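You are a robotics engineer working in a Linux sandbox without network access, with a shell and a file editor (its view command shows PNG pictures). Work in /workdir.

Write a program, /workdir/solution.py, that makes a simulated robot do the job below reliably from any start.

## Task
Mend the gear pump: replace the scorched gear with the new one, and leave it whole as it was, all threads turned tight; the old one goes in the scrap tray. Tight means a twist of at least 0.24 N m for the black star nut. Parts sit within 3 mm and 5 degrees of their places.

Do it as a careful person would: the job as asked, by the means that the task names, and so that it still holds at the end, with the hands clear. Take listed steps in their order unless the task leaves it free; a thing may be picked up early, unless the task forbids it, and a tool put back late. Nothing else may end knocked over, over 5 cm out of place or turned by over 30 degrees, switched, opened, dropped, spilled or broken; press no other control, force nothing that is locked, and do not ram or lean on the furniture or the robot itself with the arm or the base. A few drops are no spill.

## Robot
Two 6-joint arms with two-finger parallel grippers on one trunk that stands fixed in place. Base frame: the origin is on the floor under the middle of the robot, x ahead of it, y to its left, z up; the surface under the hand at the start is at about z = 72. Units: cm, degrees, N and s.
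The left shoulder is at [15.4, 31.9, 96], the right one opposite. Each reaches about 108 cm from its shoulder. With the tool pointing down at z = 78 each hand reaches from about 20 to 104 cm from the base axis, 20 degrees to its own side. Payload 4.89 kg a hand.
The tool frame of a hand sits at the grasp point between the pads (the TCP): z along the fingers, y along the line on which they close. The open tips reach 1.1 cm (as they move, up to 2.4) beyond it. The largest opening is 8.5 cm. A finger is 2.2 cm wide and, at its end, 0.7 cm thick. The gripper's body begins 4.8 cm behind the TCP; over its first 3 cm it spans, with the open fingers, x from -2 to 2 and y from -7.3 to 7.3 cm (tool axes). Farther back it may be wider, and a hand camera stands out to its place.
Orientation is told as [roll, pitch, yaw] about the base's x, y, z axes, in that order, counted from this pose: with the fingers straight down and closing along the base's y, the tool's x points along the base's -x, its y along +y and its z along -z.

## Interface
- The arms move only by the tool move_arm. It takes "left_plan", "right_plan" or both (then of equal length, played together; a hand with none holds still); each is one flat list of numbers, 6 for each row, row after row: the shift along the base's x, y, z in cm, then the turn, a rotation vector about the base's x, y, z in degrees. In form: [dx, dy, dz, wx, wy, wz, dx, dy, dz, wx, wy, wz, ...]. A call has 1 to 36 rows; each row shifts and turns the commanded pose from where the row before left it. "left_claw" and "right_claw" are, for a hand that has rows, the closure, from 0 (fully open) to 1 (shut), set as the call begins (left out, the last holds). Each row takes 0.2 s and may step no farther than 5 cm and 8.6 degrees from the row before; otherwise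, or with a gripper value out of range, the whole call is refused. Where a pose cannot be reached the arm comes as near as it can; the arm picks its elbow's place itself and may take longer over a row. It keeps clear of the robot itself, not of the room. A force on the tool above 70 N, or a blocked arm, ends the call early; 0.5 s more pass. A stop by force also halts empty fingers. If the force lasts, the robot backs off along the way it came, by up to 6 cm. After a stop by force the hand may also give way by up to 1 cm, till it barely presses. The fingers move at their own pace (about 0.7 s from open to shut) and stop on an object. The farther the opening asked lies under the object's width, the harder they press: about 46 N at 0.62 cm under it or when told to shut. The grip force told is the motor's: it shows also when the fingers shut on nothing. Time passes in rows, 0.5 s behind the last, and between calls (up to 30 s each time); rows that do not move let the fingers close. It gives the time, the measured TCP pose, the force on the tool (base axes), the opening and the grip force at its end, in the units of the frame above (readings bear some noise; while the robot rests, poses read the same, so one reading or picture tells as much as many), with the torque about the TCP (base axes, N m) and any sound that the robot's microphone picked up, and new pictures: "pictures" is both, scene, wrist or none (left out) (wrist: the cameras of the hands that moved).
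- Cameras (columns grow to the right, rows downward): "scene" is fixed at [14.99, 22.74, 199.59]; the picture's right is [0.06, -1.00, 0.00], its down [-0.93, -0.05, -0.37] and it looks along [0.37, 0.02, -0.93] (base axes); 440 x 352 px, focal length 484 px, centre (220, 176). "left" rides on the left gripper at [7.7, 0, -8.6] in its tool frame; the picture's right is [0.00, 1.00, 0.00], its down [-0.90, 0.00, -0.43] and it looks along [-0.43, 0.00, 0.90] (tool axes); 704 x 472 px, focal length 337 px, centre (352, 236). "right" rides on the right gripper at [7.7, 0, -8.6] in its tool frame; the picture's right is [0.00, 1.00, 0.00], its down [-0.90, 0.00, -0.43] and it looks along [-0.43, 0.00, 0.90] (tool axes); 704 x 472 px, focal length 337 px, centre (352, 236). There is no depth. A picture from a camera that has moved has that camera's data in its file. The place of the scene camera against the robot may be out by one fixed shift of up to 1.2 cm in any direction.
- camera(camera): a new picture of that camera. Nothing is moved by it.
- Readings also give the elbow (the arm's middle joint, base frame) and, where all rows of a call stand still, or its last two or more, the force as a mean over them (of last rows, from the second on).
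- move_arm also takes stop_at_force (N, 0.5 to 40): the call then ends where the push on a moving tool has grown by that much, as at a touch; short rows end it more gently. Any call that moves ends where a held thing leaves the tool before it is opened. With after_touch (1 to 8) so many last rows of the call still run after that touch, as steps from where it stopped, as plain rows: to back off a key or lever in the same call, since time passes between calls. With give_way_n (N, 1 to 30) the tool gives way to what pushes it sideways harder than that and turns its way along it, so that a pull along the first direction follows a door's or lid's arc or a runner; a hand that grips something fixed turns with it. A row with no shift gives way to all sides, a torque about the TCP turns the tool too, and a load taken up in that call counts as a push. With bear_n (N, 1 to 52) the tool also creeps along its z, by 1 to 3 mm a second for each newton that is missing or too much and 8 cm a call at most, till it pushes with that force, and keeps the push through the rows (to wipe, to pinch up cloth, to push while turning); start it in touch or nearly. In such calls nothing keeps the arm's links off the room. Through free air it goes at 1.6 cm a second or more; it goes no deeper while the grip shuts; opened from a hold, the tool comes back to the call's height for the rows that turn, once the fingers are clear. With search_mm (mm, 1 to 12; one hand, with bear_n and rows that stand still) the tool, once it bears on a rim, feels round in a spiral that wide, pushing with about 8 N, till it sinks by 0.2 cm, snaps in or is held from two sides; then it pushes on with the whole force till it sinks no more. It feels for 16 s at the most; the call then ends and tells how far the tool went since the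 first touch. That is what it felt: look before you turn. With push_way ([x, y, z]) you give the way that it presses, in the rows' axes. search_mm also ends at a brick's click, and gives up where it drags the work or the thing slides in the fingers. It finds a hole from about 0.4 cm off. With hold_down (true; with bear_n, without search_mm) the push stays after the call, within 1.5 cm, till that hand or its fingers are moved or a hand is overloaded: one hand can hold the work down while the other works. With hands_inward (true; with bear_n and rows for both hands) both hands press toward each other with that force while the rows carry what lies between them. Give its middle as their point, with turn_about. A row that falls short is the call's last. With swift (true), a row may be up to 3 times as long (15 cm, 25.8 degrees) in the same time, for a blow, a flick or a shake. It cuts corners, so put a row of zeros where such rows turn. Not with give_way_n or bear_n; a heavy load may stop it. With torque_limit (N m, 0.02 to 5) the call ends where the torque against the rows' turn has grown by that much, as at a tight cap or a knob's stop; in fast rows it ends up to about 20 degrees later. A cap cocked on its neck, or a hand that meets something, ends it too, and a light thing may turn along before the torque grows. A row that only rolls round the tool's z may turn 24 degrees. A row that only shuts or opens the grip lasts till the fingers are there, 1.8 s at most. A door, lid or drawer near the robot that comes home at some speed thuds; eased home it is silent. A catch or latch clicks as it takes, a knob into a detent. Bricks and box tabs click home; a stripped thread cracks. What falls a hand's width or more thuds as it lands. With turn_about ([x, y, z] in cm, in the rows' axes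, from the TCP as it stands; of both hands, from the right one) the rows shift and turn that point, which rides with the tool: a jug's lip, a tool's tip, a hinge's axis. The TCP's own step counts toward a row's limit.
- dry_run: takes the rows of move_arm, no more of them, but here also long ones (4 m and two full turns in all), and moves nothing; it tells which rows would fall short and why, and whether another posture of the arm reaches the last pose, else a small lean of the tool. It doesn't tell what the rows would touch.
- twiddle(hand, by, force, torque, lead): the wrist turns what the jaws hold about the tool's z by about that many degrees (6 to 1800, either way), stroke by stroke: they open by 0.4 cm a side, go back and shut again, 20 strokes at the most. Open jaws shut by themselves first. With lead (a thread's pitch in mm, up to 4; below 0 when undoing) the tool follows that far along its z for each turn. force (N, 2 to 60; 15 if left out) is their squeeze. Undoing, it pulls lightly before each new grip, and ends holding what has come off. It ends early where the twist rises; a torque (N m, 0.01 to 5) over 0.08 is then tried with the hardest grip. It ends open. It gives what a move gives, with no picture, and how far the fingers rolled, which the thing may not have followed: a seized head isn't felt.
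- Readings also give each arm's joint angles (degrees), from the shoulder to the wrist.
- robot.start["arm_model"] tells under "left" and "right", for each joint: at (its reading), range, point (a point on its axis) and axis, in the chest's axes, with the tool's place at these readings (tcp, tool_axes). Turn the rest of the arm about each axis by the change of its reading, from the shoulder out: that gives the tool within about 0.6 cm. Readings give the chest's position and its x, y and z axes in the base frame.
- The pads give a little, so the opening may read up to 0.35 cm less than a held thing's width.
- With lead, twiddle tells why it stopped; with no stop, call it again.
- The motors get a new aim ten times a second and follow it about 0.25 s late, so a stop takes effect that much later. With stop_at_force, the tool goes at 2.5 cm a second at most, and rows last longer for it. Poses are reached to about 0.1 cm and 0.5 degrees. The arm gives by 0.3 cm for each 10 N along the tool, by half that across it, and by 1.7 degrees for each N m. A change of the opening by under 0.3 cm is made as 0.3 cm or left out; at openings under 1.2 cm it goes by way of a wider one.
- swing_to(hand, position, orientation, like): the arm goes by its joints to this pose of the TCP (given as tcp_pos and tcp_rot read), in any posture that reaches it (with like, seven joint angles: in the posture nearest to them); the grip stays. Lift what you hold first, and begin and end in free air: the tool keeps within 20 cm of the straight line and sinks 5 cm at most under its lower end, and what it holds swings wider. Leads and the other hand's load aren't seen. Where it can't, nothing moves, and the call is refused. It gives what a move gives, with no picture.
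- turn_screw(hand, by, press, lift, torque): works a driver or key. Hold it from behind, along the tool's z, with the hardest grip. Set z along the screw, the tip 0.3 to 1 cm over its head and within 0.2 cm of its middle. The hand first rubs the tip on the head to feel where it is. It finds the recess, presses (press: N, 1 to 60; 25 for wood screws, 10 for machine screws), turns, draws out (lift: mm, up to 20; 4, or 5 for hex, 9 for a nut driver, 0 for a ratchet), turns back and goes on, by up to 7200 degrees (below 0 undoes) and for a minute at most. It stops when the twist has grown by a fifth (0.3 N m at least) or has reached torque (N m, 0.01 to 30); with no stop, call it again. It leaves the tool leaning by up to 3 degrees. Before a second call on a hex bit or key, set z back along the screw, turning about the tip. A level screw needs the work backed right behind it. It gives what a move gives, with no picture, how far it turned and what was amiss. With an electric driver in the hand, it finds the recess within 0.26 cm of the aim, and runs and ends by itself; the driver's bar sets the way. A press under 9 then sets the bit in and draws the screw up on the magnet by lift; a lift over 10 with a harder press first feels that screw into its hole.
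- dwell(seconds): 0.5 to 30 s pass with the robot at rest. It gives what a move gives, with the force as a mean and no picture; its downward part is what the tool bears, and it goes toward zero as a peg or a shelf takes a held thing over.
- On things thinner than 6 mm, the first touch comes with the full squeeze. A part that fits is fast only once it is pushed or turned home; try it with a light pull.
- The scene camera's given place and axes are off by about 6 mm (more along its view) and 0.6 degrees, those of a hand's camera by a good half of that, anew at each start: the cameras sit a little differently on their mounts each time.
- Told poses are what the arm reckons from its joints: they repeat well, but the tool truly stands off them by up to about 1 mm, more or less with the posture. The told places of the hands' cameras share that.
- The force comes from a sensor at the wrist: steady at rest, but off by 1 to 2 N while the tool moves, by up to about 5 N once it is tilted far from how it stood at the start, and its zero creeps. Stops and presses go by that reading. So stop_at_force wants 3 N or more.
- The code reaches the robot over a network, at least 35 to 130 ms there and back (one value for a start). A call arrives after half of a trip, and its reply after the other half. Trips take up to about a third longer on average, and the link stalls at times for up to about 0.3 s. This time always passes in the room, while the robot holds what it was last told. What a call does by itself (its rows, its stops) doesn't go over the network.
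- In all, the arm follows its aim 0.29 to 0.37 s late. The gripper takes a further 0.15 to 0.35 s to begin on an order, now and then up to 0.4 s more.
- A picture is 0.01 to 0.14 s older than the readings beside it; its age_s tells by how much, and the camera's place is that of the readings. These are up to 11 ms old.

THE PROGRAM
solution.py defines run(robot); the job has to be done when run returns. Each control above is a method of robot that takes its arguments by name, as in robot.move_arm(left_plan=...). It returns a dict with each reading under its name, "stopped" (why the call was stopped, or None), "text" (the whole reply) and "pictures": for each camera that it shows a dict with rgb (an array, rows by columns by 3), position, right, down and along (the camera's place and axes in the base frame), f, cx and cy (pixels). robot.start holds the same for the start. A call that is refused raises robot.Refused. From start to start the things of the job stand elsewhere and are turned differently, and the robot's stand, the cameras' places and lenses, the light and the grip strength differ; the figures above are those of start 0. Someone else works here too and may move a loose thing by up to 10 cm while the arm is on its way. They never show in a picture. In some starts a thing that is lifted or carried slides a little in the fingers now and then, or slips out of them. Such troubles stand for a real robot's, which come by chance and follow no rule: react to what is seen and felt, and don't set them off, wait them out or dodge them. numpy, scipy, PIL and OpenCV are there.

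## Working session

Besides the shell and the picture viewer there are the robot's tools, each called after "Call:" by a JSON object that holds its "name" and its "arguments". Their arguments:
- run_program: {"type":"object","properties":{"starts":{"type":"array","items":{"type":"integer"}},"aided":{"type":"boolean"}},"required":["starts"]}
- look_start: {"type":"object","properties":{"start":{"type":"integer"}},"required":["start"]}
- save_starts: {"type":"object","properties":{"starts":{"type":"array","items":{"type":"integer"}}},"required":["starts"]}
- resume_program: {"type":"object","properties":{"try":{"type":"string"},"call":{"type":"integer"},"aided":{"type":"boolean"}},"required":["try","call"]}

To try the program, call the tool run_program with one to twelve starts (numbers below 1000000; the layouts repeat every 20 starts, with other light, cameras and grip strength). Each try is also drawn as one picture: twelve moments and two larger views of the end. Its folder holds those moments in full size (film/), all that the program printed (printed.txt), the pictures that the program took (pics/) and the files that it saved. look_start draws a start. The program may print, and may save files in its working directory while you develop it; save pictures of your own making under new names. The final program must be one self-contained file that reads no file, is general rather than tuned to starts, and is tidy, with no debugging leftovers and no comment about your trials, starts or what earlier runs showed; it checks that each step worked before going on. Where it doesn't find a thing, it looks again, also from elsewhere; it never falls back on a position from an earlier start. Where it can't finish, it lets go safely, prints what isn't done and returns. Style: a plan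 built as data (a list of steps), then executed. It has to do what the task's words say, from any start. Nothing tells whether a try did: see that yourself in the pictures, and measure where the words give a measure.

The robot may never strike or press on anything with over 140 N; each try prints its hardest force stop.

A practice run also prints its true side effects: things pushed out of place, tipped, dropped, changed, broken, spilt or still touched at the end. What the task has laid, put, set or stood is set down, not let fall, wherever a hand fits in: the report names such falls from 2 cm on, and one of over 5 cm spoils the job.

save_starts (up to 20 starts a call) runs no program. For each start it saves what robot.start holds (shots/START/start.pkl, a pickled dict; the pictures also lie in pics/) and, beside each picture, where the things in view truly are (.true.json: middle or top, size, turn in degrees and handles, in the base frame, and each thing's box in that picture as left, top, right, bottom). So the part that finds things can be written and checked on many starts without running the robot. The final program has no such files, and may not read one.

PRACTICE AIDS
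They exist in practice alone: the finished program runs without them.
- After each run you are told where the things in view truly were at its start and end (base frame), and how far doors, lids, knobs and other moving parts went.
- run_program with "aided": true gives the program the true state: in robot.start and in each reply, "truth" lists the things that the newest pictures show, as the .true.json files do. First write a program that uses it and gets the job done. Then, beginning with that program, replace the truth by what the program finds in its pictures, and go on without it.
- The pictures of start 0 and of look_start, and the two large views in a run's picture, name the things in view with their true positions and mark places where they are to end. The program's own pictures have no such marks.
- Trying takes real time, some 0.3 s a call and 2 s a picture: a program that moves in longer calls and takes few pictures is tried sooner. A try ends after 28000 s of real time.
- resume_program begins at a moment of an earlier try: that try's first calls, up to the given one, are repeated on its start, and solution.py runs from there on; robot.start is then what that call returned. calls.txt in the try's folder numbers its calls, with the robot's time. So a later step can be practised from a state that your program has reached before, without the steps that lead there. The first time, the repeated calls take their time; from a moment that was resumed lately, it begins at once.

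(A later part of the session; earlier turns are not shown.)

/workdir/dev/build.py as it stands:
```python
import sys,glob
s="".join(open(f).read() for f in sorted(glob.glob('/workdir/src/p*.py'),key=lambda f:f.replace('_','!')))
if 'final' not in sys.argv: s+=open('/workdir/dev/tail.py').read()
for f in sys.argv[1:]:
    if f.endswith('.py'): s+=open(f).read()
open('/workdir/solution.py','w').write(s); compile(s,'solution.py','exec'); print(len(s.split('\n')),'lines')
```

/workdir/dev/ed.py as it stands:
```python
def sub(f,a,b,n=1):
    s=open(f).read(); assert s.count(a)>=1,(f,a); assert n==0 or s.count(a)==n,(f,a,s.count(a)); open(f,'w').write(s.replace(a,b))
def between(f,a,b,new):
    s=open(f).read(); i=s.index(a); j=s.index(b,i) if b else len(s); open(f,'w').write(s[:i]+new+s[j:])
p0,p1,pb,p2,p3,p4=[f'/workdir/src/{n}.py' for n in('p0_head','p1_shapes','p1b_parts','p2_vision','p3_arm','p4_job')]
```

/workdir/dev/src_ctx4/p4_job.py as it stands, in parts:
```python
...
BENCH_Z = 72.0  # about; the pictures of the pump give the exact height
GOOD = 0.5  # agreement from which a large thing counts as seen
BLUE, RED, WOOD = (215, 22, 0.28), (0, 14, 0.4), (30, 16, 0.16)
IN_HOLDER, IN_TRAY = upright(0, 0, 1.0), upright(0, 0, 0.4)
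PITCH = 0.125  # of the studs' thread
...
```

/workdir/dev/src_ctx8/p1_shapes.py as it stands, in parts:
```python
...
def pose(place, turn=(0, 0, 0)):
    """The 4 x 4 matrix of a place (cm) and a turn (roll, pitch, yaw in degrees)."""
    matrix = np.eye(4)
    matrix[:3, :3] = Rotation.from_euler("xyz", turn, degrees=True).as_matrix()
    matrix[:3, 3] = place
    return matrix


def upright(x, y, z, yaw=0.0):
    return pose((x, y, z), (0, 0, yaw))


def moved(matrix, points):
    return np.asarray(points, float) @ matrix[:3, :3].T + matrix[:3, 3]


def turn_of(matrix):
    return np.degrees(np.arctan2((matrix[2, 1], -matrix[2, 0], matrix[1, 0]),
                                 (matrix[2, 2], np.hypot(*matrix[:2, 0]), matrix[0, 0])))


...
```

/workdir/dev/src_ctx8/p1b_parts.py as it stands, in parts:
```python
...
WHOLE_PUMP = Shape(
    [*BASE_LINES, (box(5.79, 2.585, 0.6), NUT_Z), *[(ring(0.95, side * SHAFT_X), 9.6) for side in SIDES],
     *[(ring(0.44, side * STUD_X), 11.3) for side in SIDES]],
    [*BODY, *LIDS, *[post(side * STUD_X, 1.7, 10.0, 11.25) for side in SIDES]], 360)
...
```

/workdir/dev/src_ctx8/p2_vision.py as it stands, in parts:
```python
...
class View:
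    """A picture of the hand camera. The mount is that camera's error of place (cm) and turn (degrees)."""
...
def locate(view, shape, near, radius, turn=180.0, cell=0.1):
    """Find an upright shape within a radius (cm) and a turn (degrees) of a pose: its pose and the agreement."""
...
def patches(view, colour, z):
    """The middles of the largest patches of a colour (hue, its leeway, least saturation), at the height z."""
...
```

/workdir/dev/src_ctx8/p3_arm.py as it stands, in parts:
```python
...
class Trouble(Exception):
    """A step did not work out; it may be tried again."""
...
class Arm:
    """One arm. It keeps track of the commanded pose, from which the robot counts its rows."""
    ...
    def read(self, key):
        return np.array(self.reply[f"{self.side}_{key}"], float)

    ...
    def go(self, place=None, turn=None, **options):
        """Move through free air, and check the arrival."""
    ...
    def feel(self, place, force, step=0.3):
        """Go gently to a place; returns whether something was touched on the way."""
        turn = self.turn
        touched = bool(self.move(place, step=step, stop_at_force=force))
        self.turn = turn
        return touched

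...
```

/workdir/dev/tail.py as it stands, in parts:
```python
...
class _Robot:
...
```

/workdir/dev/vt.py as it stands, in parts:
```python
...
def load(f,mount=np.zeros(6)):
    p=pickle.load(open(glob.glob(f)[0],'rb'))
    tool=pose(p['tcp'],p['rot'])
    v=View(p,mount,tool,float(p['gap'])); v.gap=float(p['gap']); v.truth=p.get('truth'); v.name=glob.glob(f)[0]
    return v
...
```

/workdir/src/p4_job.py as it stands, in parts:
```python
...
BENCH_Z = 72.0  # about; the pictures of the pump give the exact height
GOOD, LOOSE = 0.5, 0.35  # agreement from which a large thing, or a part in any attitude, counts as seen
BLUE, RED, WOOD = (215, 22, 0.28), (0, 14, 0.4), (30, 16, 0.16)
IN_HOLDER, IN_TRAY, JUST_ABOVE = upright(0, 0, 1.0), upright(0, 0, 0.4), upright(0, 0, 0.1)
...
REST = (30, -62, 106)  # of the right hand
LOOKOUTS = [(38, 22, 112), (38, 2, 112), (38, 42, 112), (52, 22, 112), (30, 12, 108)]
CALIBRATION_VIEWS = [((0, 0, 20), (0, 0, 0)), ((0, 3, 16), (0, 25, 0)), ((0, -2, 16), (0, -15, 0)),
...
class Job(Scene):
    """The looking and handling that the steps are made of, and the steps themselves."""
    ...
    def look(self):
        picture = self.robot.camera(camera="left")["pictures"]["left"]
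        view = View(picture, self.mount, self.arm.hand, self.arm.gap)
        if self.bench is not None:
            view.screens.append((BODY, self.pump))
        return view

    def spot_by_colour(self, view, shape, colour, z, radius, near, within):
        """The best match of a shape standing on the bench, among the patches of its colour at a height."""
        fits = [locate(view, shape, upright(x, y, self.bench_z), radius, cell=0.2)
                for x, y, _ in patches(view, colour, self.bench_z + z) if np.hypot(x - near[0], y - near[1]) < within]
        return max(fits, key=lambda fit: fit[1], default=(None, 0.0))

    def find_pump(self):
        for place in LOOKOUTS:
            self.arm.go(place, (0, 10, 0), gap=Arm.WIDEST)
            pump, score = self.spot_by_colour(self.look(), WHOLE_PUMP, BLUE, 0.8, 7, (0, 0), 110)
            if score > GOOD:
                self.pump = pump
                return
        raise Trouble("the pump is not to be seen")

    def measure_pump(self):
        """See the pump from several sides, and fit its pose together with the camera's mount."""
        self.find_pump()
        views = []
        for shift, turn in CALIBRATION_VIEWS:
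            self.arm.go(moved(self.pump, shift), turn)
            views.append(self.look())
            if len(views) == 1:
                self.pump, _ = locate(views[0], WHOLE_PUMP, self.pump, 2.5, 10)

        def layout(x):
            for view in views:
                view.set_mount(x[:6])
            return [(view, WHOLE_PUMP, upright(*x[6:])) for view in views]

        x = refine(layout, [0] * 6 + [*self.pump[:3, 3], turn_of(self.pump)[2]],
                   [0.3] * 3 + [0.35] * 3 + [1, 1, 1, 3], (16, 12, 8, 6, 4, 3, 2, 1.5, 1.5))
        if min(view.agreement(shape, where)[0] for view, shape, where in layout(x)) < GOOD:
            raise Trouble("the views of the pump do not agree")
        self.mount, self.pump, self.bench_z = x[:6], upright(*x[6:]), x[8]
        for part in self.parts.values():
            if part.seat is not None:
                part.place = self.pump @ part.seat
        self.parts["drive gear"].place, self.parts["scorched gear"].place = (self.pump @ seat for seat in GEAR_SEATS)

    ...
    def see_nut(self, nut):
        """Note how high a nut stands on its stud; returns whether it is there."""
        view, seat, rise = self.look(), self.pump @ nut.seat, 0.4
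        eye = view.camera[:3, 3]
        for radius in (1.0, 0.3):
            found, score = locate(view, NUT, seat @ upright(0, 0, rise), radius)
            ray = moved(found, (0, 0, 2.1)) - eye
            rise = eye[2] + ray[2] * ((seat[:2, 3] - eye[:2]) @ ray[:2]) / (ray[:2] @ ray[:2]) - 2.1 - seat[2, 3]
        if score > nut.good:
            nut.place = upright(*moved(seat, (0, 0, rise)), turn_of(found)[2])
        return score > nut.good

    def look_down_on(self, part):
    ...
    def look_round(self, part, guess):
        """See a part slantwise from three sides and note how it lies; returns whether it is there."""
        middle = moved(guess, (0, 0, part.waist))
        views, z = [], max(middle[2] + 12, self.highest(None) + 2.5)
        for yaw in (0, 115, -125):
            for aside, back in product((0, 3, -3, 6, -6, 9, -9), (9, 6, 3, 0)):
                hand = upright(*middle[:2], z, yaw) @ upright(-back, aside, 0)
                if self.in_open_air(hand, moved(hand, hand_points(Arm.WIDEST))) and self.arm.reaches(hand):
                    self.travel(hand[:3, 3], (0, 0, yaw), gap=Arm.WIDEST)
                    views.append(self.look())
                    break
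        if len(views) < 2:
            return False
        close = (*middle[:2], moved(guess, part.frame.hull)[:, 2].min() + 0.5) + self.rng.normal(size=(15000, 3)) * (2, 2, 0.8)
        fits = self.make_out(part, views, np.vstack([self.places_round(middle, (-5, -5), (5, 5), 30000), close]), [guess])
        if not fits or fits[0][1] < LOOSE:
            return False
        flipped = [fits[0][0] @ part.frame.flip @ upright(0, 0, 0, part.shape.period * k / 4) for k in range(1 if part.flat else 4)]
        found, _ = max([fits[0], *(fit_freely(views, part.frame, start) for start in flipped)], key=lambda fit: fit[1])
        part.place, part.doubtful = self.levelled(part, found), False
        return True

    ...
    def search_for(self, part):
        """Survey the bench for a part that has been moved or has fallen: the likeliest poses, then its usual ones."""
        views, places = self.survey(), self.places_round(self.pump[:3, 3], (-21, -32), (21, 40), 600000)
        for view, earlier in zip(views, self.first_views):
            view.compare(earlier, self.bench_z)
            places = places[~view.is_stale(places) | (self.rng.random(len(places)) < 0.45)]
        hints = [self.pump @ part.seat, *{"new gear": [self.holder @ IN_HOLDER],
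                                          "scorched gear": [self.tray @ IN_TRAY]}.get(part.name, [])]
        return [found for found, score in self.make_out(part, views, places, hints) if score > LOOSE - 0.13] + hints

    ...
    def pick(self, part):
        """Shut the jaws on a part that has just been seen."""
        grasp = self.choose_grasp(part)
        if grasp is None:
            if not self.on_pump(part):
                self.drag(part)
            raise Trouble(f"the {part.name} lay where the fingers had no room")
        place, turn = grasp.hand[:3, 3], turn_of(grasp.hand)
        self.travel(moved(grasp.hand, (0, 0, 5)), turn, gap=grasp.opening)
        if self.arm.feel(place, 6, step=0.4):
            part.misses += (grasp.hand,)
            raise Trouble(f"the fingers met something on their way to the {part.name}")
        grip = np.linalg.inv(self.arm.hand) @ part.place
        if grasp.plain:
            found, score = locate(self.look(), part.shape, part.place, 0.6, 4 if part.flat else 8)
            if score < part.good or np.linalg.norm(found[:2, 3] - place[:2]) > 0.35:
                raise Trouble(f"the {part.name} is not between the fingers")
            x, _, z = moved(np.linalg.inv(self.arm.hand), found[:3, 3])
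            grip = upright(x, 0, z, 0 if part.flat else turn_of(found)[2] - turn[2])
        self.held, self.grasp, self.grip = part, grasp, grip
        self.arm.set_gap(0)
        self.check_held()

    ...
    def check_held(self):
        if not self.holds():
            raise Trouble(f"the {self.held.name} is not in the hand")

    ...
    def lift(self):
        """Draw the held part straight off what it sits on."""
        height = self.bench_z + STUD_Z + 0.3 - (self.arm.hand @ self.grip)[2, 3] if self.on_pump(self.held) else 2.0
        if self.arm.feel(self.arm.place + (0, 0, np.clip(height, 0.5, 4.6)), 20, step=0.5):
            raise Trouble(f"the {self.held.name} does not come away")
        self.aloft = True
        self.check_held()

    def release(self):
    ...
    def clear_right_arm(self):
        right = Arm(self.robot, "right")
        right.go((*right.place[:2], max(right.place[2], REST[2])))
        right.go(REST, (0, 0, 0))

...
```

```bash
cd /workdir && cat > /tmp/e1.py <<'EOF'
exec(open('/workdir/dev/ed.py').read())
sub(p4,'''            if score < part.good or np.linalg.norm(found[:2, 3] - place[:2]) > 0.35:''','''            if score < FAINT or np.linalg.norm(found[:2, 3] - place[:2]) > 0.35:''')
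sub(p4,'''GOOD, LOOSE = 0.5, 0.35  # agreement from which a large thing, or a part in any attitude, counts as seen
''','''GOOD = 0.5  # agreement from which a large thing counts as seen
FAINT = 0.35  # the same for a thing that is far off, half hidden or in any attitude
''')
sub(p4,'fits[0][1] < LOOSE:','fits[0][1] < FAINT:')
sub(p4,'score > LOOSE - 0.13','score > FAINT - 0.13')
sub(p4,'''        if score > nut.good:
            nut.place = upright(*moved(seat, (0, 0, rise)), turn_of(found)[2])
        return score > nut.good
''','''        if score > FAINT:
            nut.place = upright(*moved(seat, (0, 0, rise)), turn_of(found)[2])
        return score > FAINT
''')
sub(p4,'''        if self.arm.feel(self.arm.place + (0, 0, np.clip(height, 0.5, 4.6)), 20, step=0.5):
            raise Trouble(f"the {self.held.name} does not come away")
        self.aloft = True
        self.check_held()
''','''        self.aloft = not self.arm.feel(self.arm.place + (0, 0, np.clip(height, 0.5, 4.6)), 20, step=0.5)
        self.check_held()
        if not self.aloft:
            raise Trouble(f"the {self.held.name} does not come away")
''')
EOF
python /tmp/e1.py && grep -n "LOOSE\b" src/*.py dev/*.py | head
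cat > dev/pr_look.py <<'EOF'

def run(robot):
    j=Job(_Robot(robot)); j.clear_right_arm()
    for place in LOOKOUTS:
        j.arm.go(place,(0,10,0),gap=Arm.WIDEST); j.look()
EOF
python dev/build.py dev/pr_look.py
```

```text
1756 lines
```

Call:
{"name": "run_program", "arguments": {"starts": [80,81,82,83,84,85,86,87,88,89,90,91], "aided": true}}

```text
start 80: the program ran to its end; ended at 19 s after 12 calls; force stops 0; side effects: none; picture: runs/045_start80/film.png
truly, at the start (base frame, cm): new gear middle [57.6, 8.5, 75.5], turned -61.0 degrees; bronze wear plate middle [59.5, 25.0, 78.6], turned -90.0 degrees; gear pump cover middle [59.5, 25.0, 80.3], turned -90.0 degrees; black star nut middle [59.5, 29.7, 82.3], turned -90.0 degrees; black star nut middle [59.5, 20.3, 82.3], turned -90.0 degrees; scrap top [70.0, 47.0, 72.4], turned -90.0 degrees; wooden gear holder middle [57.6, 8.5, 72.9], turned -61.0 degrees; thin blue hose middle [59.2, -17.7, 72.4]; scrap tray middle [70.0, 47.0, 73.5], turned -90.0 degrees; thin blue hose middle [48.5, -17.7, 72.4]; thin blue hose middle [69.9, -17.7, 72.4]; blue hose coupler middle [56.9, -28.2, 72.8], turned -127.0 degrees; blue hose coupler middle [50.8, -28.2, 72.8], turned -146.0 degrees; blue hose coupler middle [61.5, -28.2, 72.8], turned -146.0 degrees; blue hose coupler middle [46.2, -28.2, 72.8], turned -127.0 degrees; blue hose coupler middle [67.6, -28.2, 72.8], turned -127.0 degrees
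truly, at the end (base frame, cm): new gear middle [57.6, 8.5, 75.5], turned -61.0 degrees; bronze wear plate middle [59.5, 25.0, 78.6], turned -90.0 degrees; gear pump cover middle [59.5, 25.0, 80.3], turned -90.0 degrees; black star nut middle [59.5, 29.7, 82.3], turned -90.0 degrees; black star nut middle [59.5, 20.3, 82.3], turned -90.0 degrees; scrap top [70.0, 47.0, 72.4], turned -90.0 degrees; wooden gear holder middle [57.6, 8.5, 72.9], turned -61.0 degrees

start 81: the program ran to its end; ended at 17 s after 12 calls; force stops 0; side effects: none; picture: runs/045_start81/film.png
truly, at the start (base frame, cm): new gear middle [55.9, 0.5, 75.5], turned -51.0 degrees; bronze wear plate middle [49.5, 20.0, 78.6], turned -90.0 degrees; gear pump cover middle [49.5, 20.0, 80.3], turned -90.0 degrees; black star nut middle [49.5, 24.7, 82.3], turned -90.0 degrees; black star nut middle [49.5, 15.3, 82.3], turned -90.0 degrees; scrap top [60.0, 42.0, 72.4], turned -90.0 degrees; wooden gear holder middle [55.9, 0.5, 72.9], turned -51.0 degrees; gear pump leaflet middle [78.2, 27.2, 85.3], turned -89.0 degrees; thin blue hose middle [59.9, -22.7, 72.4]; thin blue hose middle [49.2, -22.7, 72.4]; scrap tray middle [60.0, 42.0, 73.5], turned -90.0 degrees
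truly, at the end (base frame, cm): new gear middle [55.9, 0.5, 75.5], turned -51.0 degrees; bronze wear plate middle [49.5, 20.0, 78.6], turned -90.0 degrees; gear pump cover middle [49.5, 20.0, 80.3], turned -90.0 degrees; black star nut middle [49.5, 24.7, 82.3], turned -90.0 degrees; black star nut middle [49.5, 15.3, 82.3], turned -90.0 degrees; scrap top [60.0, 42.0, 72.4], turned -90.0 degrees; blue hose coupler middle [36.2, -33.2, 72.8], turned -127.0 degrees

start 82: the program ran to its end; ended at 18 s after 12 calls; force stops 0; side effects: none; picture: runs/045_start82/film.png
truly, at the start (base frame, cm): new gear middle [56.9, -0.4, 75.5], turned -121.0 degrees; bronze wear plate middle [54.5, 20.0, 78.6], turned -90.0 degrees; gear pump cover middle [54.5, 20.0, 80.3], turned -90.0 degrees; black star nut middle [54.5, 24.7, 82.3], turned -90.0 degrees; black star nut middle [54.5, 15.3, 82.3], turned -90.0 degrees; scrap top [65.0, 42.0, 72.4], turned -90.0 degrees; wooden gear holder middle [56.9, -0.4, 72.9], turned -121.0 degrees; scrap tray middle [65.0, 42.0, 73.5], turned -90.0 degrees; thin blue hose middle [54.2, -22.7, 72.4]; thin blue hose middle [64.9, -22.7, 72.4]; thin blue hose middle [43.5, -22.7, 72.4]
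truly, at the end (base frame, cm): new gear middle [56.9, -0.4, 75.5], turned -121.0 degrees; bronze wear plate middle [54.5, 20.0, 78.6], turned -90.0 degrees; gear pump cover middle [54.5, 20.0, 80.3], turned -90.0 degrees; black star nut middle [54.5, 24.7, 82.3], turned -90.0 degrees; black star nut middle [54.5, 15.3, 82.3], turned -90.0 degrees; scrap top [65.0, 42.0, 72.4], turned -90.0 degrees

start 83: the program ran to its end; ended at 18 s after 12 calls; force stops 0; side effects: none; picture: runs/045_start83/film.png
truly, at the start (base frame, cm): new gear middle [67.4, 2.1, 75.5], turned -90.0 degrees; bronze wear plate middle [59.5, 25.0, 78.6], turned -90.0 degrees; gear pump cover middle [59.5, 25.0, 80.3], turned -90.0 degrees; black star nut middle [59.5, 29.7, 82.3], turned -90.0 degrees; black star nut middle [59.5, 20.3, 82.3], turned -90.0 degrees; scrap top [70.0, 47.0, 72.4], turned -90.0 degrees; wooden gear holder middle [67.4, 2.1, 72.9], turned -90.0 degrees; scrap tray middle [70.0, 47.0, 73.5], turned -90.0 degrees; thin blue hose middle [59.2, -17.7, 72.4]; thin blue hose middle [48.5, -17.7, 72.4]; thin blue hose middle [69.9, -17.7, 72.4]; blue hose coupler middle [56.9, -28.2, 72.8], turned -127.0 degrees
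truly, at the end (base frame, cm): new gear middle [67.4, 2.1, 75.5], turned -90.0 degrees; bronze wear plate middle [59.5, 25.0, 78.6], turned -90.0 degrees; gear pump cover middle [59.5, 25.0, 80.3], turned -90.0 degrees; black star nut middle [59.5, 29.7, 82.3], turned -90.0 degrees; black star nut middle [59.5, 20.3, 82.3], turned -90.0 degrees; scrap top [70.0, 47.0, 72.4], turned -90.0 degrees

start 84: the program ran to its end; ended at 18 s after 12 calls; force stops 0; side effects: none; picture: runs/045_start84/film.png
truly, at the start (base frame, cm): new gear middle [38.9, 0.8, 75.5], turned -91.0 degrees; bronze wear plate middle [39.5, 15.0, 78.6], turned -90.0 degrees; gear pump cover middle [39.5, 15.0, 80.3], turned -90.0 degrees; black star nut middle [39.5, 19.7, 82.3], turned -90.0 degrees; black star nut middle [39.5, 10.3, 82.3], turned -90.0 degrees; scrap top [50.0, 37.0, 72.4], turned -90.0 degrees; gear pump leaflet middle [69.2, 11.6, 85.3], turned -96.0 degrees; scrap tray middle [50.0, 37.0, 73.5], turned -90.0 degrees; wooden gear holder middle [38.9, 0.8, 72.9], turned -91.0 degrees
truly, at the end (base frame, cm): new gear middle [38.9, 0.8, 75.5], turned -91.0 degrees; bronze wear plate middle [39.5, 15.0, 78.6], turned -90.0 degrees; gear pump cover middle [39.5, 15.0, 80.3], turned -90.0 degrees; black star nut middle [39.5, 19.7, 82.3], turned -90.0 degrees; black star nut middle [39.5, 10.3, 82.3], turned -90.0 degrees; wooden gear holder middle [38.9, 0.8, 72.9], turned -91.0 degrees; blue hose coupler middle [30.8, -38.2, 72.8], turned -146.0 degrees; blue hose coupler middle [26.2, -38.2, 72.8], turned -127.0 degrees; blue hose coupler middle [36.9, -38.2, 72.8], turned -127.0 degrees; blue hose coupler middle [41.5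, -38.2, 72.8], turned -146.0 degrees; hose chart middle [66.9, -60.0, 85.3], turned -90.0 degrees; blue hose coupler middle [47.6, -38.2, 72.8], turned -127.0 degrees

start 85: the program ran to its end; ended at 19 s after 12 calls; force stops 0; side effects: none; picture: runs/045_start85/film.png
truly, at the start (base frame, cm): new gear middle [47.4, 4.4, 75.5], turned -62.0 degrees; bronze wear plate middle [49.5, 25.0, 78.6], turned -90.0 degrees; gear pump cover middle [49.5, 25.0, 80.3], turned -90.0 degrees; black star nut middle [49.5, 29.7, 82.3], turned -90.0 degrees; black star nut middle [49.5, 20.3, 82.3], turned -90.0 degrees; scrap top [60.0, 47.0, 72.4], turned -90.0 degrees; scrap tray middle [60.0, 47.0, 73.5], turned -90.0 degrees; wooden gear holder middle [47.4, 4.4, 72.9], turned -62.0 degrees; thin blue hose middle [49.2, -17.7, 72.4]
truly, at the end (base frame, cm): new gear middle [47.4, 4.4, 75.5], turned -62.0 degrees; bronze wear plate middle [49.5, 25.0, 78.6], turned -90.0 degrees; gear pump cover middle [49.5, 25.0, 80.3], turned -90.0 degrees; black star nut middle [49.5, 29.7, 82.3], turned -90.0 degrees; black star nut middle [49.5, 20.3, 82.3], turned -90.0 degrees; scrap top [60.0, 47.0, 72.4], turned -90.0 degrees; wooden gear holder middle [47.4, 4.4, 72.9], turned -62.0 degrees

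start 86: the program ran to its end; ended at 18 s after 12 calls; force stops 0; side effects: none; picture: runs/045_start86/film.png
truly, at the start (base frame, cm): new gear middle [50.8, 6.9, 75.5], turned -80.0 degrees; bronze wear plate middle [44.5, 25.0, 78.6], turned -90.0 degrees; gear pump cover middle [44.5, 25.0, 80.3], turned -90.0 degrees; black star nut middle [44.5, 29.7, 82.3], turned -90.0 degrees; black star nut middle [44.5, 20.3, 82.3], turned -90.0 degrees; scrap top [55.0, 47.0, 72.4], turned -90.0 degrees; wooden gear holder middle [50.8, 6.9, 72.9], turned -80.0 degrees; scrap tray middle [55.0, 47.0, 73.5], turned -90.0 degrees; gear pump leaflet middle [73.0, 17.1, 85.3], turned -88.0 degrees; thin blue hose middle [44.2, -17.7, 72.4]; thin blue hose middle [54.9, -17.7, 72.4]; thin blue hose middle [33.5, -17.7, 72.4]
truly, at the end (base frame, cm): new gear middle [50.8, 6.9, 75.5], turned -80.0 degrees; bronze wear plate middle [44.5, 25.0, 78.6], turned -90.0 degrees; gear pump cover middle [44.5, 25.0, 80.3], turned -90.0 degrees; black star nut middle [44.5, 29.7, 82.3], turned -90.0 degrees; black star nut middle [44.5, 20.3, 82.3], turned -90.0 degrees; scrap top [55.0, 47.0, 72.4], turned -90.0 degrees; wooden gear holder middle [50.8, 6.9, 72.9], turned -80.0 degrees

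start 87: the program ran to its end; ended at 19 s after 12 calls; force stops 0; side effects: none; picture: runs/045_start87/film.png
truly, at the start (base frame, cm): new gear middle [54.6, 10.9, 75.5], turned -78.0 degrees; bronze wear plate middle [44.5, 25.0, 78.6], turned -90.0 degrees; gear pump cover middle [44.5, 25.0, 80.3], turned -90.0 degrees; black star nut middle [44.5, 29.7, 82.3], turned -90.0 degrees; black star nut middle [44.5, 20.3, 82.3], turned -90.0 degrees; scrap top [55.0, 47.0, 72.4], turned -90.0 degrees; wooden gear holder middle [54.6, 10.9, 72.9], turned -78.0 degrees; scrap tray middle [55.0, 47.0, 73.5], turned -90.0 degrees; gear pump leaflet middle [72.9, 29.3, 85.3], turned -93.0 degrees; thin blue hose middle [44.2, -17.7, 72.4]; thin blue hose middle [54.9, -17.7, 72.4]; thin blue hose middle [33.5, -17.7, 72.4]
truly, at the end (base frame, cm): new gear middle [54.6, 10.9, 75.5], turned -78.0 degrees; bronze wear plate middle [44.5, 25.0, 78.6], turned -90.0 degrees; gear pump cover middle [44.5, 25.0, 80.3], turned -90.0 degrees; black star nut middle [44.5, 20.3, 82.3], turned -90.0 degrees; scrap top [55.0, 47.0, 72.4], turned -90.0 degrees; wooden gear holder middle [54.6, 10.9, 72.9], turned -78.0 degrees

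start 88: the program ran to its end; ended at 18 s after 12 calls; force stops 0; side effects: none; picture: runs/045_start88/film.png
truly, at the start (base frame, cm): new gear middle [55.4, -10.1, 75.5], turned -114.0 degrees; bronze wear plate middle [54.5, 15.0, 78.6], turned -90.0 degrees; gear pump cover middle [54.5, 15.0, 80.3], turned -90.0 degrees; black star nut middle [54.5, 19.7, 82.3], turned -90.0 degrees; black star nut middle [54.5, 10.3, 82.3], turned -90.0 degrees; scrap top [65.0, 37.0, 72.4], turned -90.0 degrees; wooden gear holder middle [55.4, -10.1, 72.9], turned -114.0 degrees; scrap tray middle [65.0, 37.0, 73.5], turned -90.0 degrees; thin blue hose middle [54.2, -27.7, 72.4]; thin blue hose middle [64.9, -27.7, 72.4]; thin blue hose middle [43.5, -27.7, 72.4]; gear pump leaflet middle [85.1, 11.0, 85.3], turned -80.0 degrees; blue hose coupler middle [56.5, -38.2, 72.8], turned -146.0 degrees; blue hose coupler middle [51.9, -38.2, 72.8], turned -127.0 degrees; blue hose coupler middle [62.6, -38.2, 72.8], turned -127.0 degrees; blue hose coupler middle [45.8, -38.2, 72.8], turned -146.0 degrees
truly, at the end (base frame, cm): new gear middle [55.4, -10.1, 75.5], turned -114.0 degrees; bronze wear plate middle [54.5, 15.0, 78.6], turned -90.0 degrees; gear pump cover middle [54.5, 15.0, 80.3], turned -90.0 degrees; black star nut middle [54.5, 19.7, 82.3], turned -90.0 degrees; black star nut middle [54.5, 10.3, 82.3], turned -90.0 degrees; scrap top [65.0, 37.0, 72.4], turned -90.0 degrees; blue hose coupler middle [41.2, -38.2, 72.8], turned -127.0 degrees; blue hose coupler middle [45.8, -38.2, 72.8], turned -146.0 degrees

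start 89: the program ran to its end; ended at 18 s after 12 calls; force stops 0; side effects: none; picture: runs/045_start89/film.png
truly, at the start (base frame, cm): new gear middle [64.1, -6.8, 75.5], turned -52.0 degrees; bronze wear plate middle [54.5, 15.0, 78.6], turned -90.0 degrees; gear pump cover middle [54.5, 15.0, 80.3], turned -90.0 degrees; black star nut middle [54.5, 19.7, 82.3], turned -90.0 degrees; black star nut middle [54.5, 10.3, 82.3], turned -90.0 degrees; scrap top [65.0, 37.0, 72.4], turned -90.0 degrees; wooden gear holder middle [64.1, -6.8, 72.9], turned -52.0 degrees; scrap tray middle [65.0, 37.0, 73.5], turned -90.0 degrees; thin blue hose middle [43.5, -27.7, 72.4]
truly, at the end (base frame, cm): new gear middle [64.1, -6.8, 75.5], turned -52.0 degrees; bronze wear plate middle [54.5, 15.0, 78.6], turned -90.0 degrees; gear pump cover middle [54.5, 15.0, 80.3], turned -90.0 degrees; black star nut middle [54.5, 19.7, 82.3], turned -90.0 degrees; black star nut middle [54.5, 10.3, 82.3], turned -90.0 degrees; scrap top [65.0, 37.0, 72.4], turned -90.0 degrees; blue hose coupler middle [41.2, -38.2, 72.8], turned -127.0 degrees; blue hose coupler middle [45.8, -38.2, 72.8], turned -146.0 degrees

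start 90: the program ran to its end; ended at 18 s after 12 calls; force stops 0; side effects: none; picture: runs/045_start90/film.png
truly, at the start (base frame, cm): new gear middle [71.9, 19.3, 75.5], turned -95.0 degrees; bronze wear plate middle [59.5, 25.0, 78.6], turned -90.0 degrees; gear pump cover middle [59.5, 25.0, 80.3], turned -90.0 degrees; black star nut middle [59.5, 29.7, 82.3], turned -90.0 degrees; black star nut middle [59.5, 20.3, 82.3], turned -90.0 degrees; scrap top [70.0, 47.0, 72.4], turned -90.0 degrees; scrap tray middle [70.0, 47.0, 73.5], turned -90.0 degrees; thin blue hose middle [48.5, -17.7, 72.4]; thin blue hose middle [59.2, -17.7, 72.4]
truly, at the end (base frame, cm): new gear middle [71.9, 19.3, 75.5], turned -95.0 degrees; bronze wear plate middle [59.5, 25.0, 78.6], turned -90.0 degrees; gear pump cover middle [59.5, 25.0, 80.3], turned -90.0 degrees; black star nut middle [59.5, 29.7, 82.3], turned -90.0 degrees; black star nut middle [59.5, 20.3, 82.3], turned -90.0 degrees; scrap top [70.0, 47.0, 72.4], turned -90.0 degrees

start 91: the program ran to its end; ended at 19 s after 12 calls; force stops 0; side effects: none; picture: runs/045_start91/film.png
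truly, at the start (base frame, cm): new gear middle [61.6, 13.4, 75.5], turned -70.0 degrees; bronze wear plate middle [54.5, 25.0, 78.6], turned -90.0 degrees; gear pump cover middle [54.5, 25.0, 80.3], turned -90.0 degrees; black star nut middle [54.5, 29.7, 82.3], turned -90.0 degrees; black star nut middle [54.5, 20.3, 82.3], turned -90.0 degrees; scrap top [65.0, 47.0, 72.4], turned -90.0 degrees; wooden gear holder middle [61.6, 13.4, 72.9], turned -70.0 degrees; thin blue hose middle [43.5, -17.7, 72.4]
truly, at the end (base frame, cm): new gear middle [61.6, 13.4, 75.5], turned -70.0 degrees; bronze wear plate middle [54.5, 25.0, 78.6], turned -90.0 degrees; gear pump cover middle [54.5, 25.0, 80.3], turned -90.0 degrees; black star nut middle [54.5, 29.7, 82.3], turned -90.0 degrees; black star nut middle [54.5, 20.3, 82.3], turned -90.0 degrees; scrap top [65.0, 47.0, 72.4], turned -90.0 degrees
```

```bash
cd /workdir && cat dev/rl.py | head -30; cat > /tmp/t8.py <<'EOF'
import sys,glob,pickle,os,time
src="".join(open(f).read() for f in sorted(glob.glob('/workdir/src/p*.py'),key=lambda f:f.replace('_','!')))
exec(src)
for d in sorted(glob.glob(sys.argv[1])):
    row=[]
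    P=None
    for k in range(1,6):
        p=pickle.load(open(f'{d}/v00{k}.pkl','rb'))
        for t in p['truth'] or []:
            if t['name']=='gear pump cover' and 'centre' in t: P=np.array(t['centre'][:2])
    for k in range(1,6):
        p=pickle.load(open(f'{d}/v00{k}.pkl','rb')); v=View(p,np.zeros(6),pose(p['tcp'],p['rot']),float(p['gap']))
        fits=[locate(v,WHOLE_PUMP,upright(x,y,72),7,cell=0.2) for x,y,_ in patches(v,BLUE,72.8) if np.hypot(x,y)<110]
        tp=[(s,np.linalg.norm(f[:2,3]-P)) for f,s in fits if np.linalg.norm(f[:2,3]-P)<1.5]; fp=[s for f,s in fits if np.linalg.norm(f[:2,3]-P)>=1.5]
        row.append(f"{max(tp,default=(0,0))[0]:.2f}({max(tp,default=(0,0))[1]:.1f})/{max(fp,default=0):.2f}")
    print(d[-7:],P,*row,flush=True)
EOF
python /tmp/t8.py 'runs/045_*'
```

```text
"""replay search_for snapshots: python dev/rl.py srcdir 'glob' [name filter] [seed]"""
import sys,pickle,glob,time,os
src=sys.argv[1]
for f in ('p0_head','p1_shapes','p1b_parts','p2_vision','p3_arm','p4_job'): exec(open(f'/workdir/{src}/{f}.py').read())
np.set_printoptions(suppress=True, precision=1, linewidth=200)
N={"first nut":"black star nut","second nut":"black star nut","cover":"gear pump cover","wear plate":"bronze wear plate"}
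def L(f):
    p=pickle.load(open(f,'rb')); v=View(p,p['mount'],pose(p['tcp'],p['rot']),float(p['gap'])); v.truth=p['truth']; v.screens.append((BODY,p['pump'])); return v
def job_of(S,d):
    j=Job.__new__(Job); j.parts=all_parts(); j.arm=type('A',(),dict(yaw_range=S['yaw_range'],reaches=lambda s,h:True))()
    for k in('pump','tray','holder','bench_z'): setattr(j,k,S[k])
    for k,(a,b,c) in S['parts'].items(): j.parts[k].place,j.parts[k].spot,j.parts[k].seat=a,b,c
    if 'drive gear' not in S['parts']:
        j.parts['drive gear'].place=j.pump@GEAR_SEATS[0]; j.parts['scorched gear'].seat=GEAR_SEATS[1]
        if j.parts['new gear'].seat is None: j.parts['new gear'].seat=GEAR_SEATS[1]; j.parts['scorched gear'].place=j.pump@GEAR_SEATS[1]
        elif j.parts['new gear'].seat[0,3]<0: j.parts['drive gear'].place=j.pump@GEAR_SEATS[1]; j.parts['scorched gear'].seat=GEAR_SEATS[0]
    j.first_views=[L(f"{d}/v{k:03d}.pkl") for k in range(7,S['first']+1)]
    j.bench=Bench(j.pump[:3,3],j.first_views)
    return j
if __name__=='__main__':
  for f in sorted(glob.glob(f'/workdir/runs/{sys.argv[2]}/s*.pk')):
    S=pickle.load(open(f,'rb')); d=os.path.dirname(f)
    if not S['tag'].startswith('search_for') or (len(sys.argv)>3 and sys.argv[3] not in S['tag']) or not os.path.exists(f"{d}/v{S['n']+3:03d}.pkl"): continue
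    j=job_of(S,d); j.rng=np.random.default_rng(int(sys.argv[4]) if len(sys.argv)>4 else 0)
    V=[L(f"{d}/v{k:03d}.pkl") for k in range(S['n']+1,S['n']+1+len(j.first_views))]; j.survey=lambda:V
    part=j.parts[S['tag'].split(':')[1]]; R={}
    _l=globals().setdefault('_l0',locate_loose)
    def locate_loose(*a): R['r']=_l(*a); return R['r']
    t=time.time(); j.search_for(part); found,score=(R['r'][0] if R['r'] else (None,0)) if isinstance(R['r'],list) else R['r']
    T=[t for v in V for t in v.truth if t['name']==N.get(part.name,part.name) and 'centre' in t]
start80 [59.5 25. ] 0.56(0.2)/0.42 0.51(0.3)/0.46 0.62(0.4)/0.38 0.61(0.4)/0.32 0.52(0.4)/0.40
start81 [49.5 20. ] 0.68(0.3)/0.38 0.60(0.3)/0.48 0.72(0.3)/0.24 0.69(0.1)/0.32 0.60(0.2)/0.34
start82 [54.5 20. ] 0.51(0.5)/0.34 0.53(0.7)/0.46 0.51(1.0)/0.32 0.56(0.2)/0.30 0.43(1.1)/0.27
start83 [59.5 25. ] 0.58(0.6)/0.41 0.50(0.6)/0.49 0.68(0.7)/0.38 0.66(0.5)/0.33 0.54(0.7)/0.42
start84 [39.5 15. ] 0.67(0.7)/0.47 0.62(0.6)/0.37 0.64(0.9)/0.31 0.66(0.7)/0.29 0.58(0.5)/0.36
start85 [49.5 25. ] 0.58(0.1)/0.24 0.62(0.3)/0.43 0.62(0.3)/0.35 0.00(0.0)/0.28 0.59(0.2)/0.36
start86 [44.5 25. ] 0.58(0.3)/0.30 0.55(0.4)/0.31 0.63(0.3)/0.26 0.61(0.1)/0.25 0.53(0.4)/0.35
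start87 [44.5 25. ] 0.63(0.2)/0.32 0.63(0.2)/0.34 0.68(0.4)/0.27 0.70(0.2)/0.31 0.57(0.2)/0.35
Still running in the background as job /tmp/bash_jobs.1000/3e78eef7aa51 (pid 10551).
```

```bash
cd /workdir && cat > /tmp/e2.py <<'EOF'
exec(open('/workdir/dev/ed.py').read())
between(p4,'    def find_pump(self):','    def measure_pump','''    def find_pump(self):
        """Look down from above the bench till two pictures show the pump at the same place."""
        sightings = []
        for place in LOOKOUTS:
            self.arm.go(place, (0, 10, 0), gap=Arm.WIDEST)
            pump, score = self.spot_by_colour(self.look(), WHOLE_PUMP, BLUE, 0.8, 7, (0, 0), 110)
            if score > FAINT:
                if any(np.linalg.norm((pump - other)[:3, 3]) < 2 for other in sightings):
                    return pump
                sightings.append(pump)
        raise Trouble("the pump is not to be seen")

''')
sub(p4,'''        self.find_pump()
        views = []
''','''        self.pump, views = self.find_pump(), []
''')
sub(p4,'LOOKOUTS = [(38, 22, 112), (38, 2, 112), (38, 42, 112), (52, 22, 112), (30, 12, 108)]','LOOKOUTS = [(38, 22, 112), (38, 42, 112), (52, 22, 112), (38, 2, 112), (30, 12, 108)]')
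EOF
python /tmp/e2.py; sleep 200; cat /tmp/bash_jobs.1000/3e78eef7aa51/stdout | tail -4
```

```text
start88 [54.5 15. ] 0.60(0.4)/0.34 0.51(0.3)/0.44 0.58(0.4)/0.00 0.71(0.3)/0.41 0.56(0.4)/0.27
start89 [54.5 15. ] 0.66(0.4)/0.35 0.58(0.3)/0.44 0.74(0.4)/0.00 0.74(0.4)/0.52 0.63(0.3)/0.34
start90 [59.5 25. ] 0.66(0.8)/0.43 0.59(0.5)/0.54 0.71(1.1)/0.36 0.70(0.7)/0.36 0.57(0.7)/0.34
start91 [54.5 25. ] 0.58(0.2)/0.30 0.58(0.3)/0.39 0.54(0.3)/0.34 0.68(0.0)/0.27 0.49(0.3)/0.33
```

```bash
cd /workdir && python dev/build.py final && (python -m pyflakes solution.py 2>&1 | head; python -m pycodestyle --max-line-length=130 solution.py 2>&1 | head) ; cat > /tmp/lint.py <<'EOF'
import ast,re,collections
s=open('/workdir/solution.py').read(); t=ast.parse(s)
words=collections.Counter(re.findall(r'[A-Za-z_]\w*',re.sub(r'""".*?"""|#.*?\n','\n',s,flags=re.S)))
names=set()
for n in ast.walk(t):
    if isinstance(n,(ast.FunctionDef,ast.ClassDef)): names.add(n.name)
    if isinstance(n,ast.Name) and isinstance(n.ctx,ast.Store): names.add(n.id)
    if isinstance(n,ast.Attribute) and isinstance(n.ctx,ast.Store): names.add(n.attr)
    if isinstance(n,ast.alias): names.add(n.asname or n.name)
print('once:',[n for n in names if words[n]<2])
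for f in ast.walk(t):
    if isinstance(f,ast.FunctionDef):
        st={n.id for n in ast.walk(f) if isinstance(n,ast.Name) and isinstance(n.ctx,ast.Store)}|{a.arg for a in f.args.args}
        ld={n.id for n in ast.walk(f) if isinstance(n,ast.Name) and isinstance(n.ctx,ast.Load)}
        if st-ld-{'_'}: print(f.name,st-ld-{'_'})
L=s.split('\n'); print('max len',max(map(len,L)),'over120',sum(len(l)>120 for l in L)); print([i+1 for i,l in enumerate(L) if l!=l.rstrip()])
for i,l in enumerate(L):
    if re.match(r'(def |class |@)',l) and not L[i-1].startswith('@') and (L[i-1] or L[i-2]): print('blank lines before',i+1,l)
    if i>2 and l and not l.startswith((' ',')',']','def','class','@')) and not L[i-1] and L[i-2].startswith('    ') : print('after block',i+1,l[:60])
EOF
python /tmp/lint.py; sed -n 176,186p solution.py; sed -n 248,258p solution.py
```

```text
1670 lines
python3.13: No module named pyflakes
python3.13: No module named pycodestyle
once: []
rests {'self'}
max len 132 over120 18
[]
after block 182 STUD_X, SHAFT_X = 4.7, 1.625
after block 218 SHAFT_HOLES = [ring(0.7, side * SHAFT_X) for side in SIDES]
after block 230 WRIST_Z = 24.2  # from the TCP to the middle of the wrist
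    return covered


def post(x, radius, bottom, top):
    return (x, 0, radius, radius, radius, bottom, top)

STUD_X, SHAFT_X = 4.7, 1.625
GEAR_Z, PLATE_Z, COVER_Z, NUT_Z, STUD_Z = 3.8, 6.2, 7.0, 9.2, 10.4  # heights on the pump
SIDES = (-1, 1)

STAR = toothed(7, [(a, 1.535 + 0.133 * np.cos(np.radians(7 * a))) for a in np.linspace(0, 180 / 7, 7)])
@lru_cache(maxsize=None)
def hand_points(gap):
    """Points all over the fingers, the gripper's body, the camera and the wrist, in the hand's frame."""
    return np.vstack([cloud(solid, 0.6 if solid[5] < 1 else 2.0) for solid in finger_solids(gap) + WRIST])


# ---------------------------------------------------------------- seeing


class View:
    """A picture of the hand camera. The mount is that camera's error of place (cm) and turn (degrees)."""
```

```bash
cd /workdir && awk 'length>120{print FILENAME":"FNR": "$0}' src/p*.py; grep -n "rests(" src/p4_job.py
```

```text
src/p1b_parts.py:30: HOLDER = Shape([(box(3.5, 3.5, 0.5), 1.8)], [(0, 0, 3.5, 3.5, 0.5, 0, 1.8), post(0, 1.9, 1.8, 3.4), post(0, 0.6, 3.4, 6)], 90)
src/p1b_parts.py:41: LOOSE_COVER = Wireframe([*product([COVER_EDGE, *STUD_HOLES], (0, 2.2)), *product(SHAFT_HOLES, [0]), *product(BOSSES, [2.6])],
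src/p2_vision.py:190:     """The pose of the held thing in the hand's frame, and the agreement. It may have slid or tipped between the pads."""
src/p2_vision.py:225:         strength * np.exp(-5 - 5 * np.cos(np.angle(field) - k * np.pi / 4))), disc), (0, 0), width / 3) for k in range(8)])
src/p2_vision.py:248:     x = refine(lambda x: [(view, frame, start @ pose(x[:3], x[3:])) for view in views], np.zeros(6), [0.5] * 3 + [6] * 3)
src/p2_vision.py:259:     """The likeliest poses of a part, hinted or in any attitude near one of many places: random poses climb the edge maps."""
src/p4_job.py:205:         return self.clearance(part, points, spots).min() > 1 and self.in_open_air(hand, points) and self.arm.reaches(hand)
src/p4_job.py:241:         return Grasp(upright(*moved(part.place, (0, 0, part.grasp)), yaw), part.opening, part.width, True, np.eye(4), usual)
src/p4_job.py:248:         return self.on_stud(part) or (part.shape is GEAR and self.on_pump(part)) or self.has_room(part, grasp.hand, grasp)
src/p4_job.py:252:         (length, across, third), holds = lying[:3, :3].T, [(part.width, part.band)] + [BY_THE_TEETH] * (part.shape is GEAR)
src/p4_job.py:265:                                + shift * np.copysign(1, up @ length) * length + back * np.copysign(1, up @ third) * third)
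src/p4_job.py:267:                     cost = (3 * abs(shift) / part.size[0] + abs(lean - square) / 20 + abs(lean) / 45 + 3 * back - play / 2
src/p4_job.py:333:             return sum(min(self.clearance(part, points).min(), 2) + self.bench.is_bare(points).mean() for points in stages)
src/p4_job.py:417:             holder = max(holder, self.spot_by_colour(views[-1], HOLDER, WOOD, 1.8, 3, middle, 40), key=lambda fit: fit[1])
src/p4_job.py:504:         close = (*middle[:2], moved(guess, part.frame.hull)[:, 2].min() + 0.5) + self.rng.normal(size=(15000, 3)) * (2, 2, 0.8)
src/p4_job.py:505:         fits = self.make_out(part, views, np.vstack([self.places_round(middle, (-5, -5), (5, 5), 30000), close]), [guess])
src/p4_job.py:508:         flipped = [fits[0][0] @ part.frame.flip @ upright(0, 0, 0, part.shape.period * k / 4) for k in range(1 if part.flat else 4)]
src/p4_job.py:654:             now, meant = (moved(where, cloud(part.solid, 99))[:, 2].min() for where in (self.arm.hand @ self.grip, goal))
274:    def rests(self, part, spot, tip):
284:                  for other in self.rests(part, spot, tip)]
313:            rests = list(self.rests(part, spot, tip)) if useful else []
```

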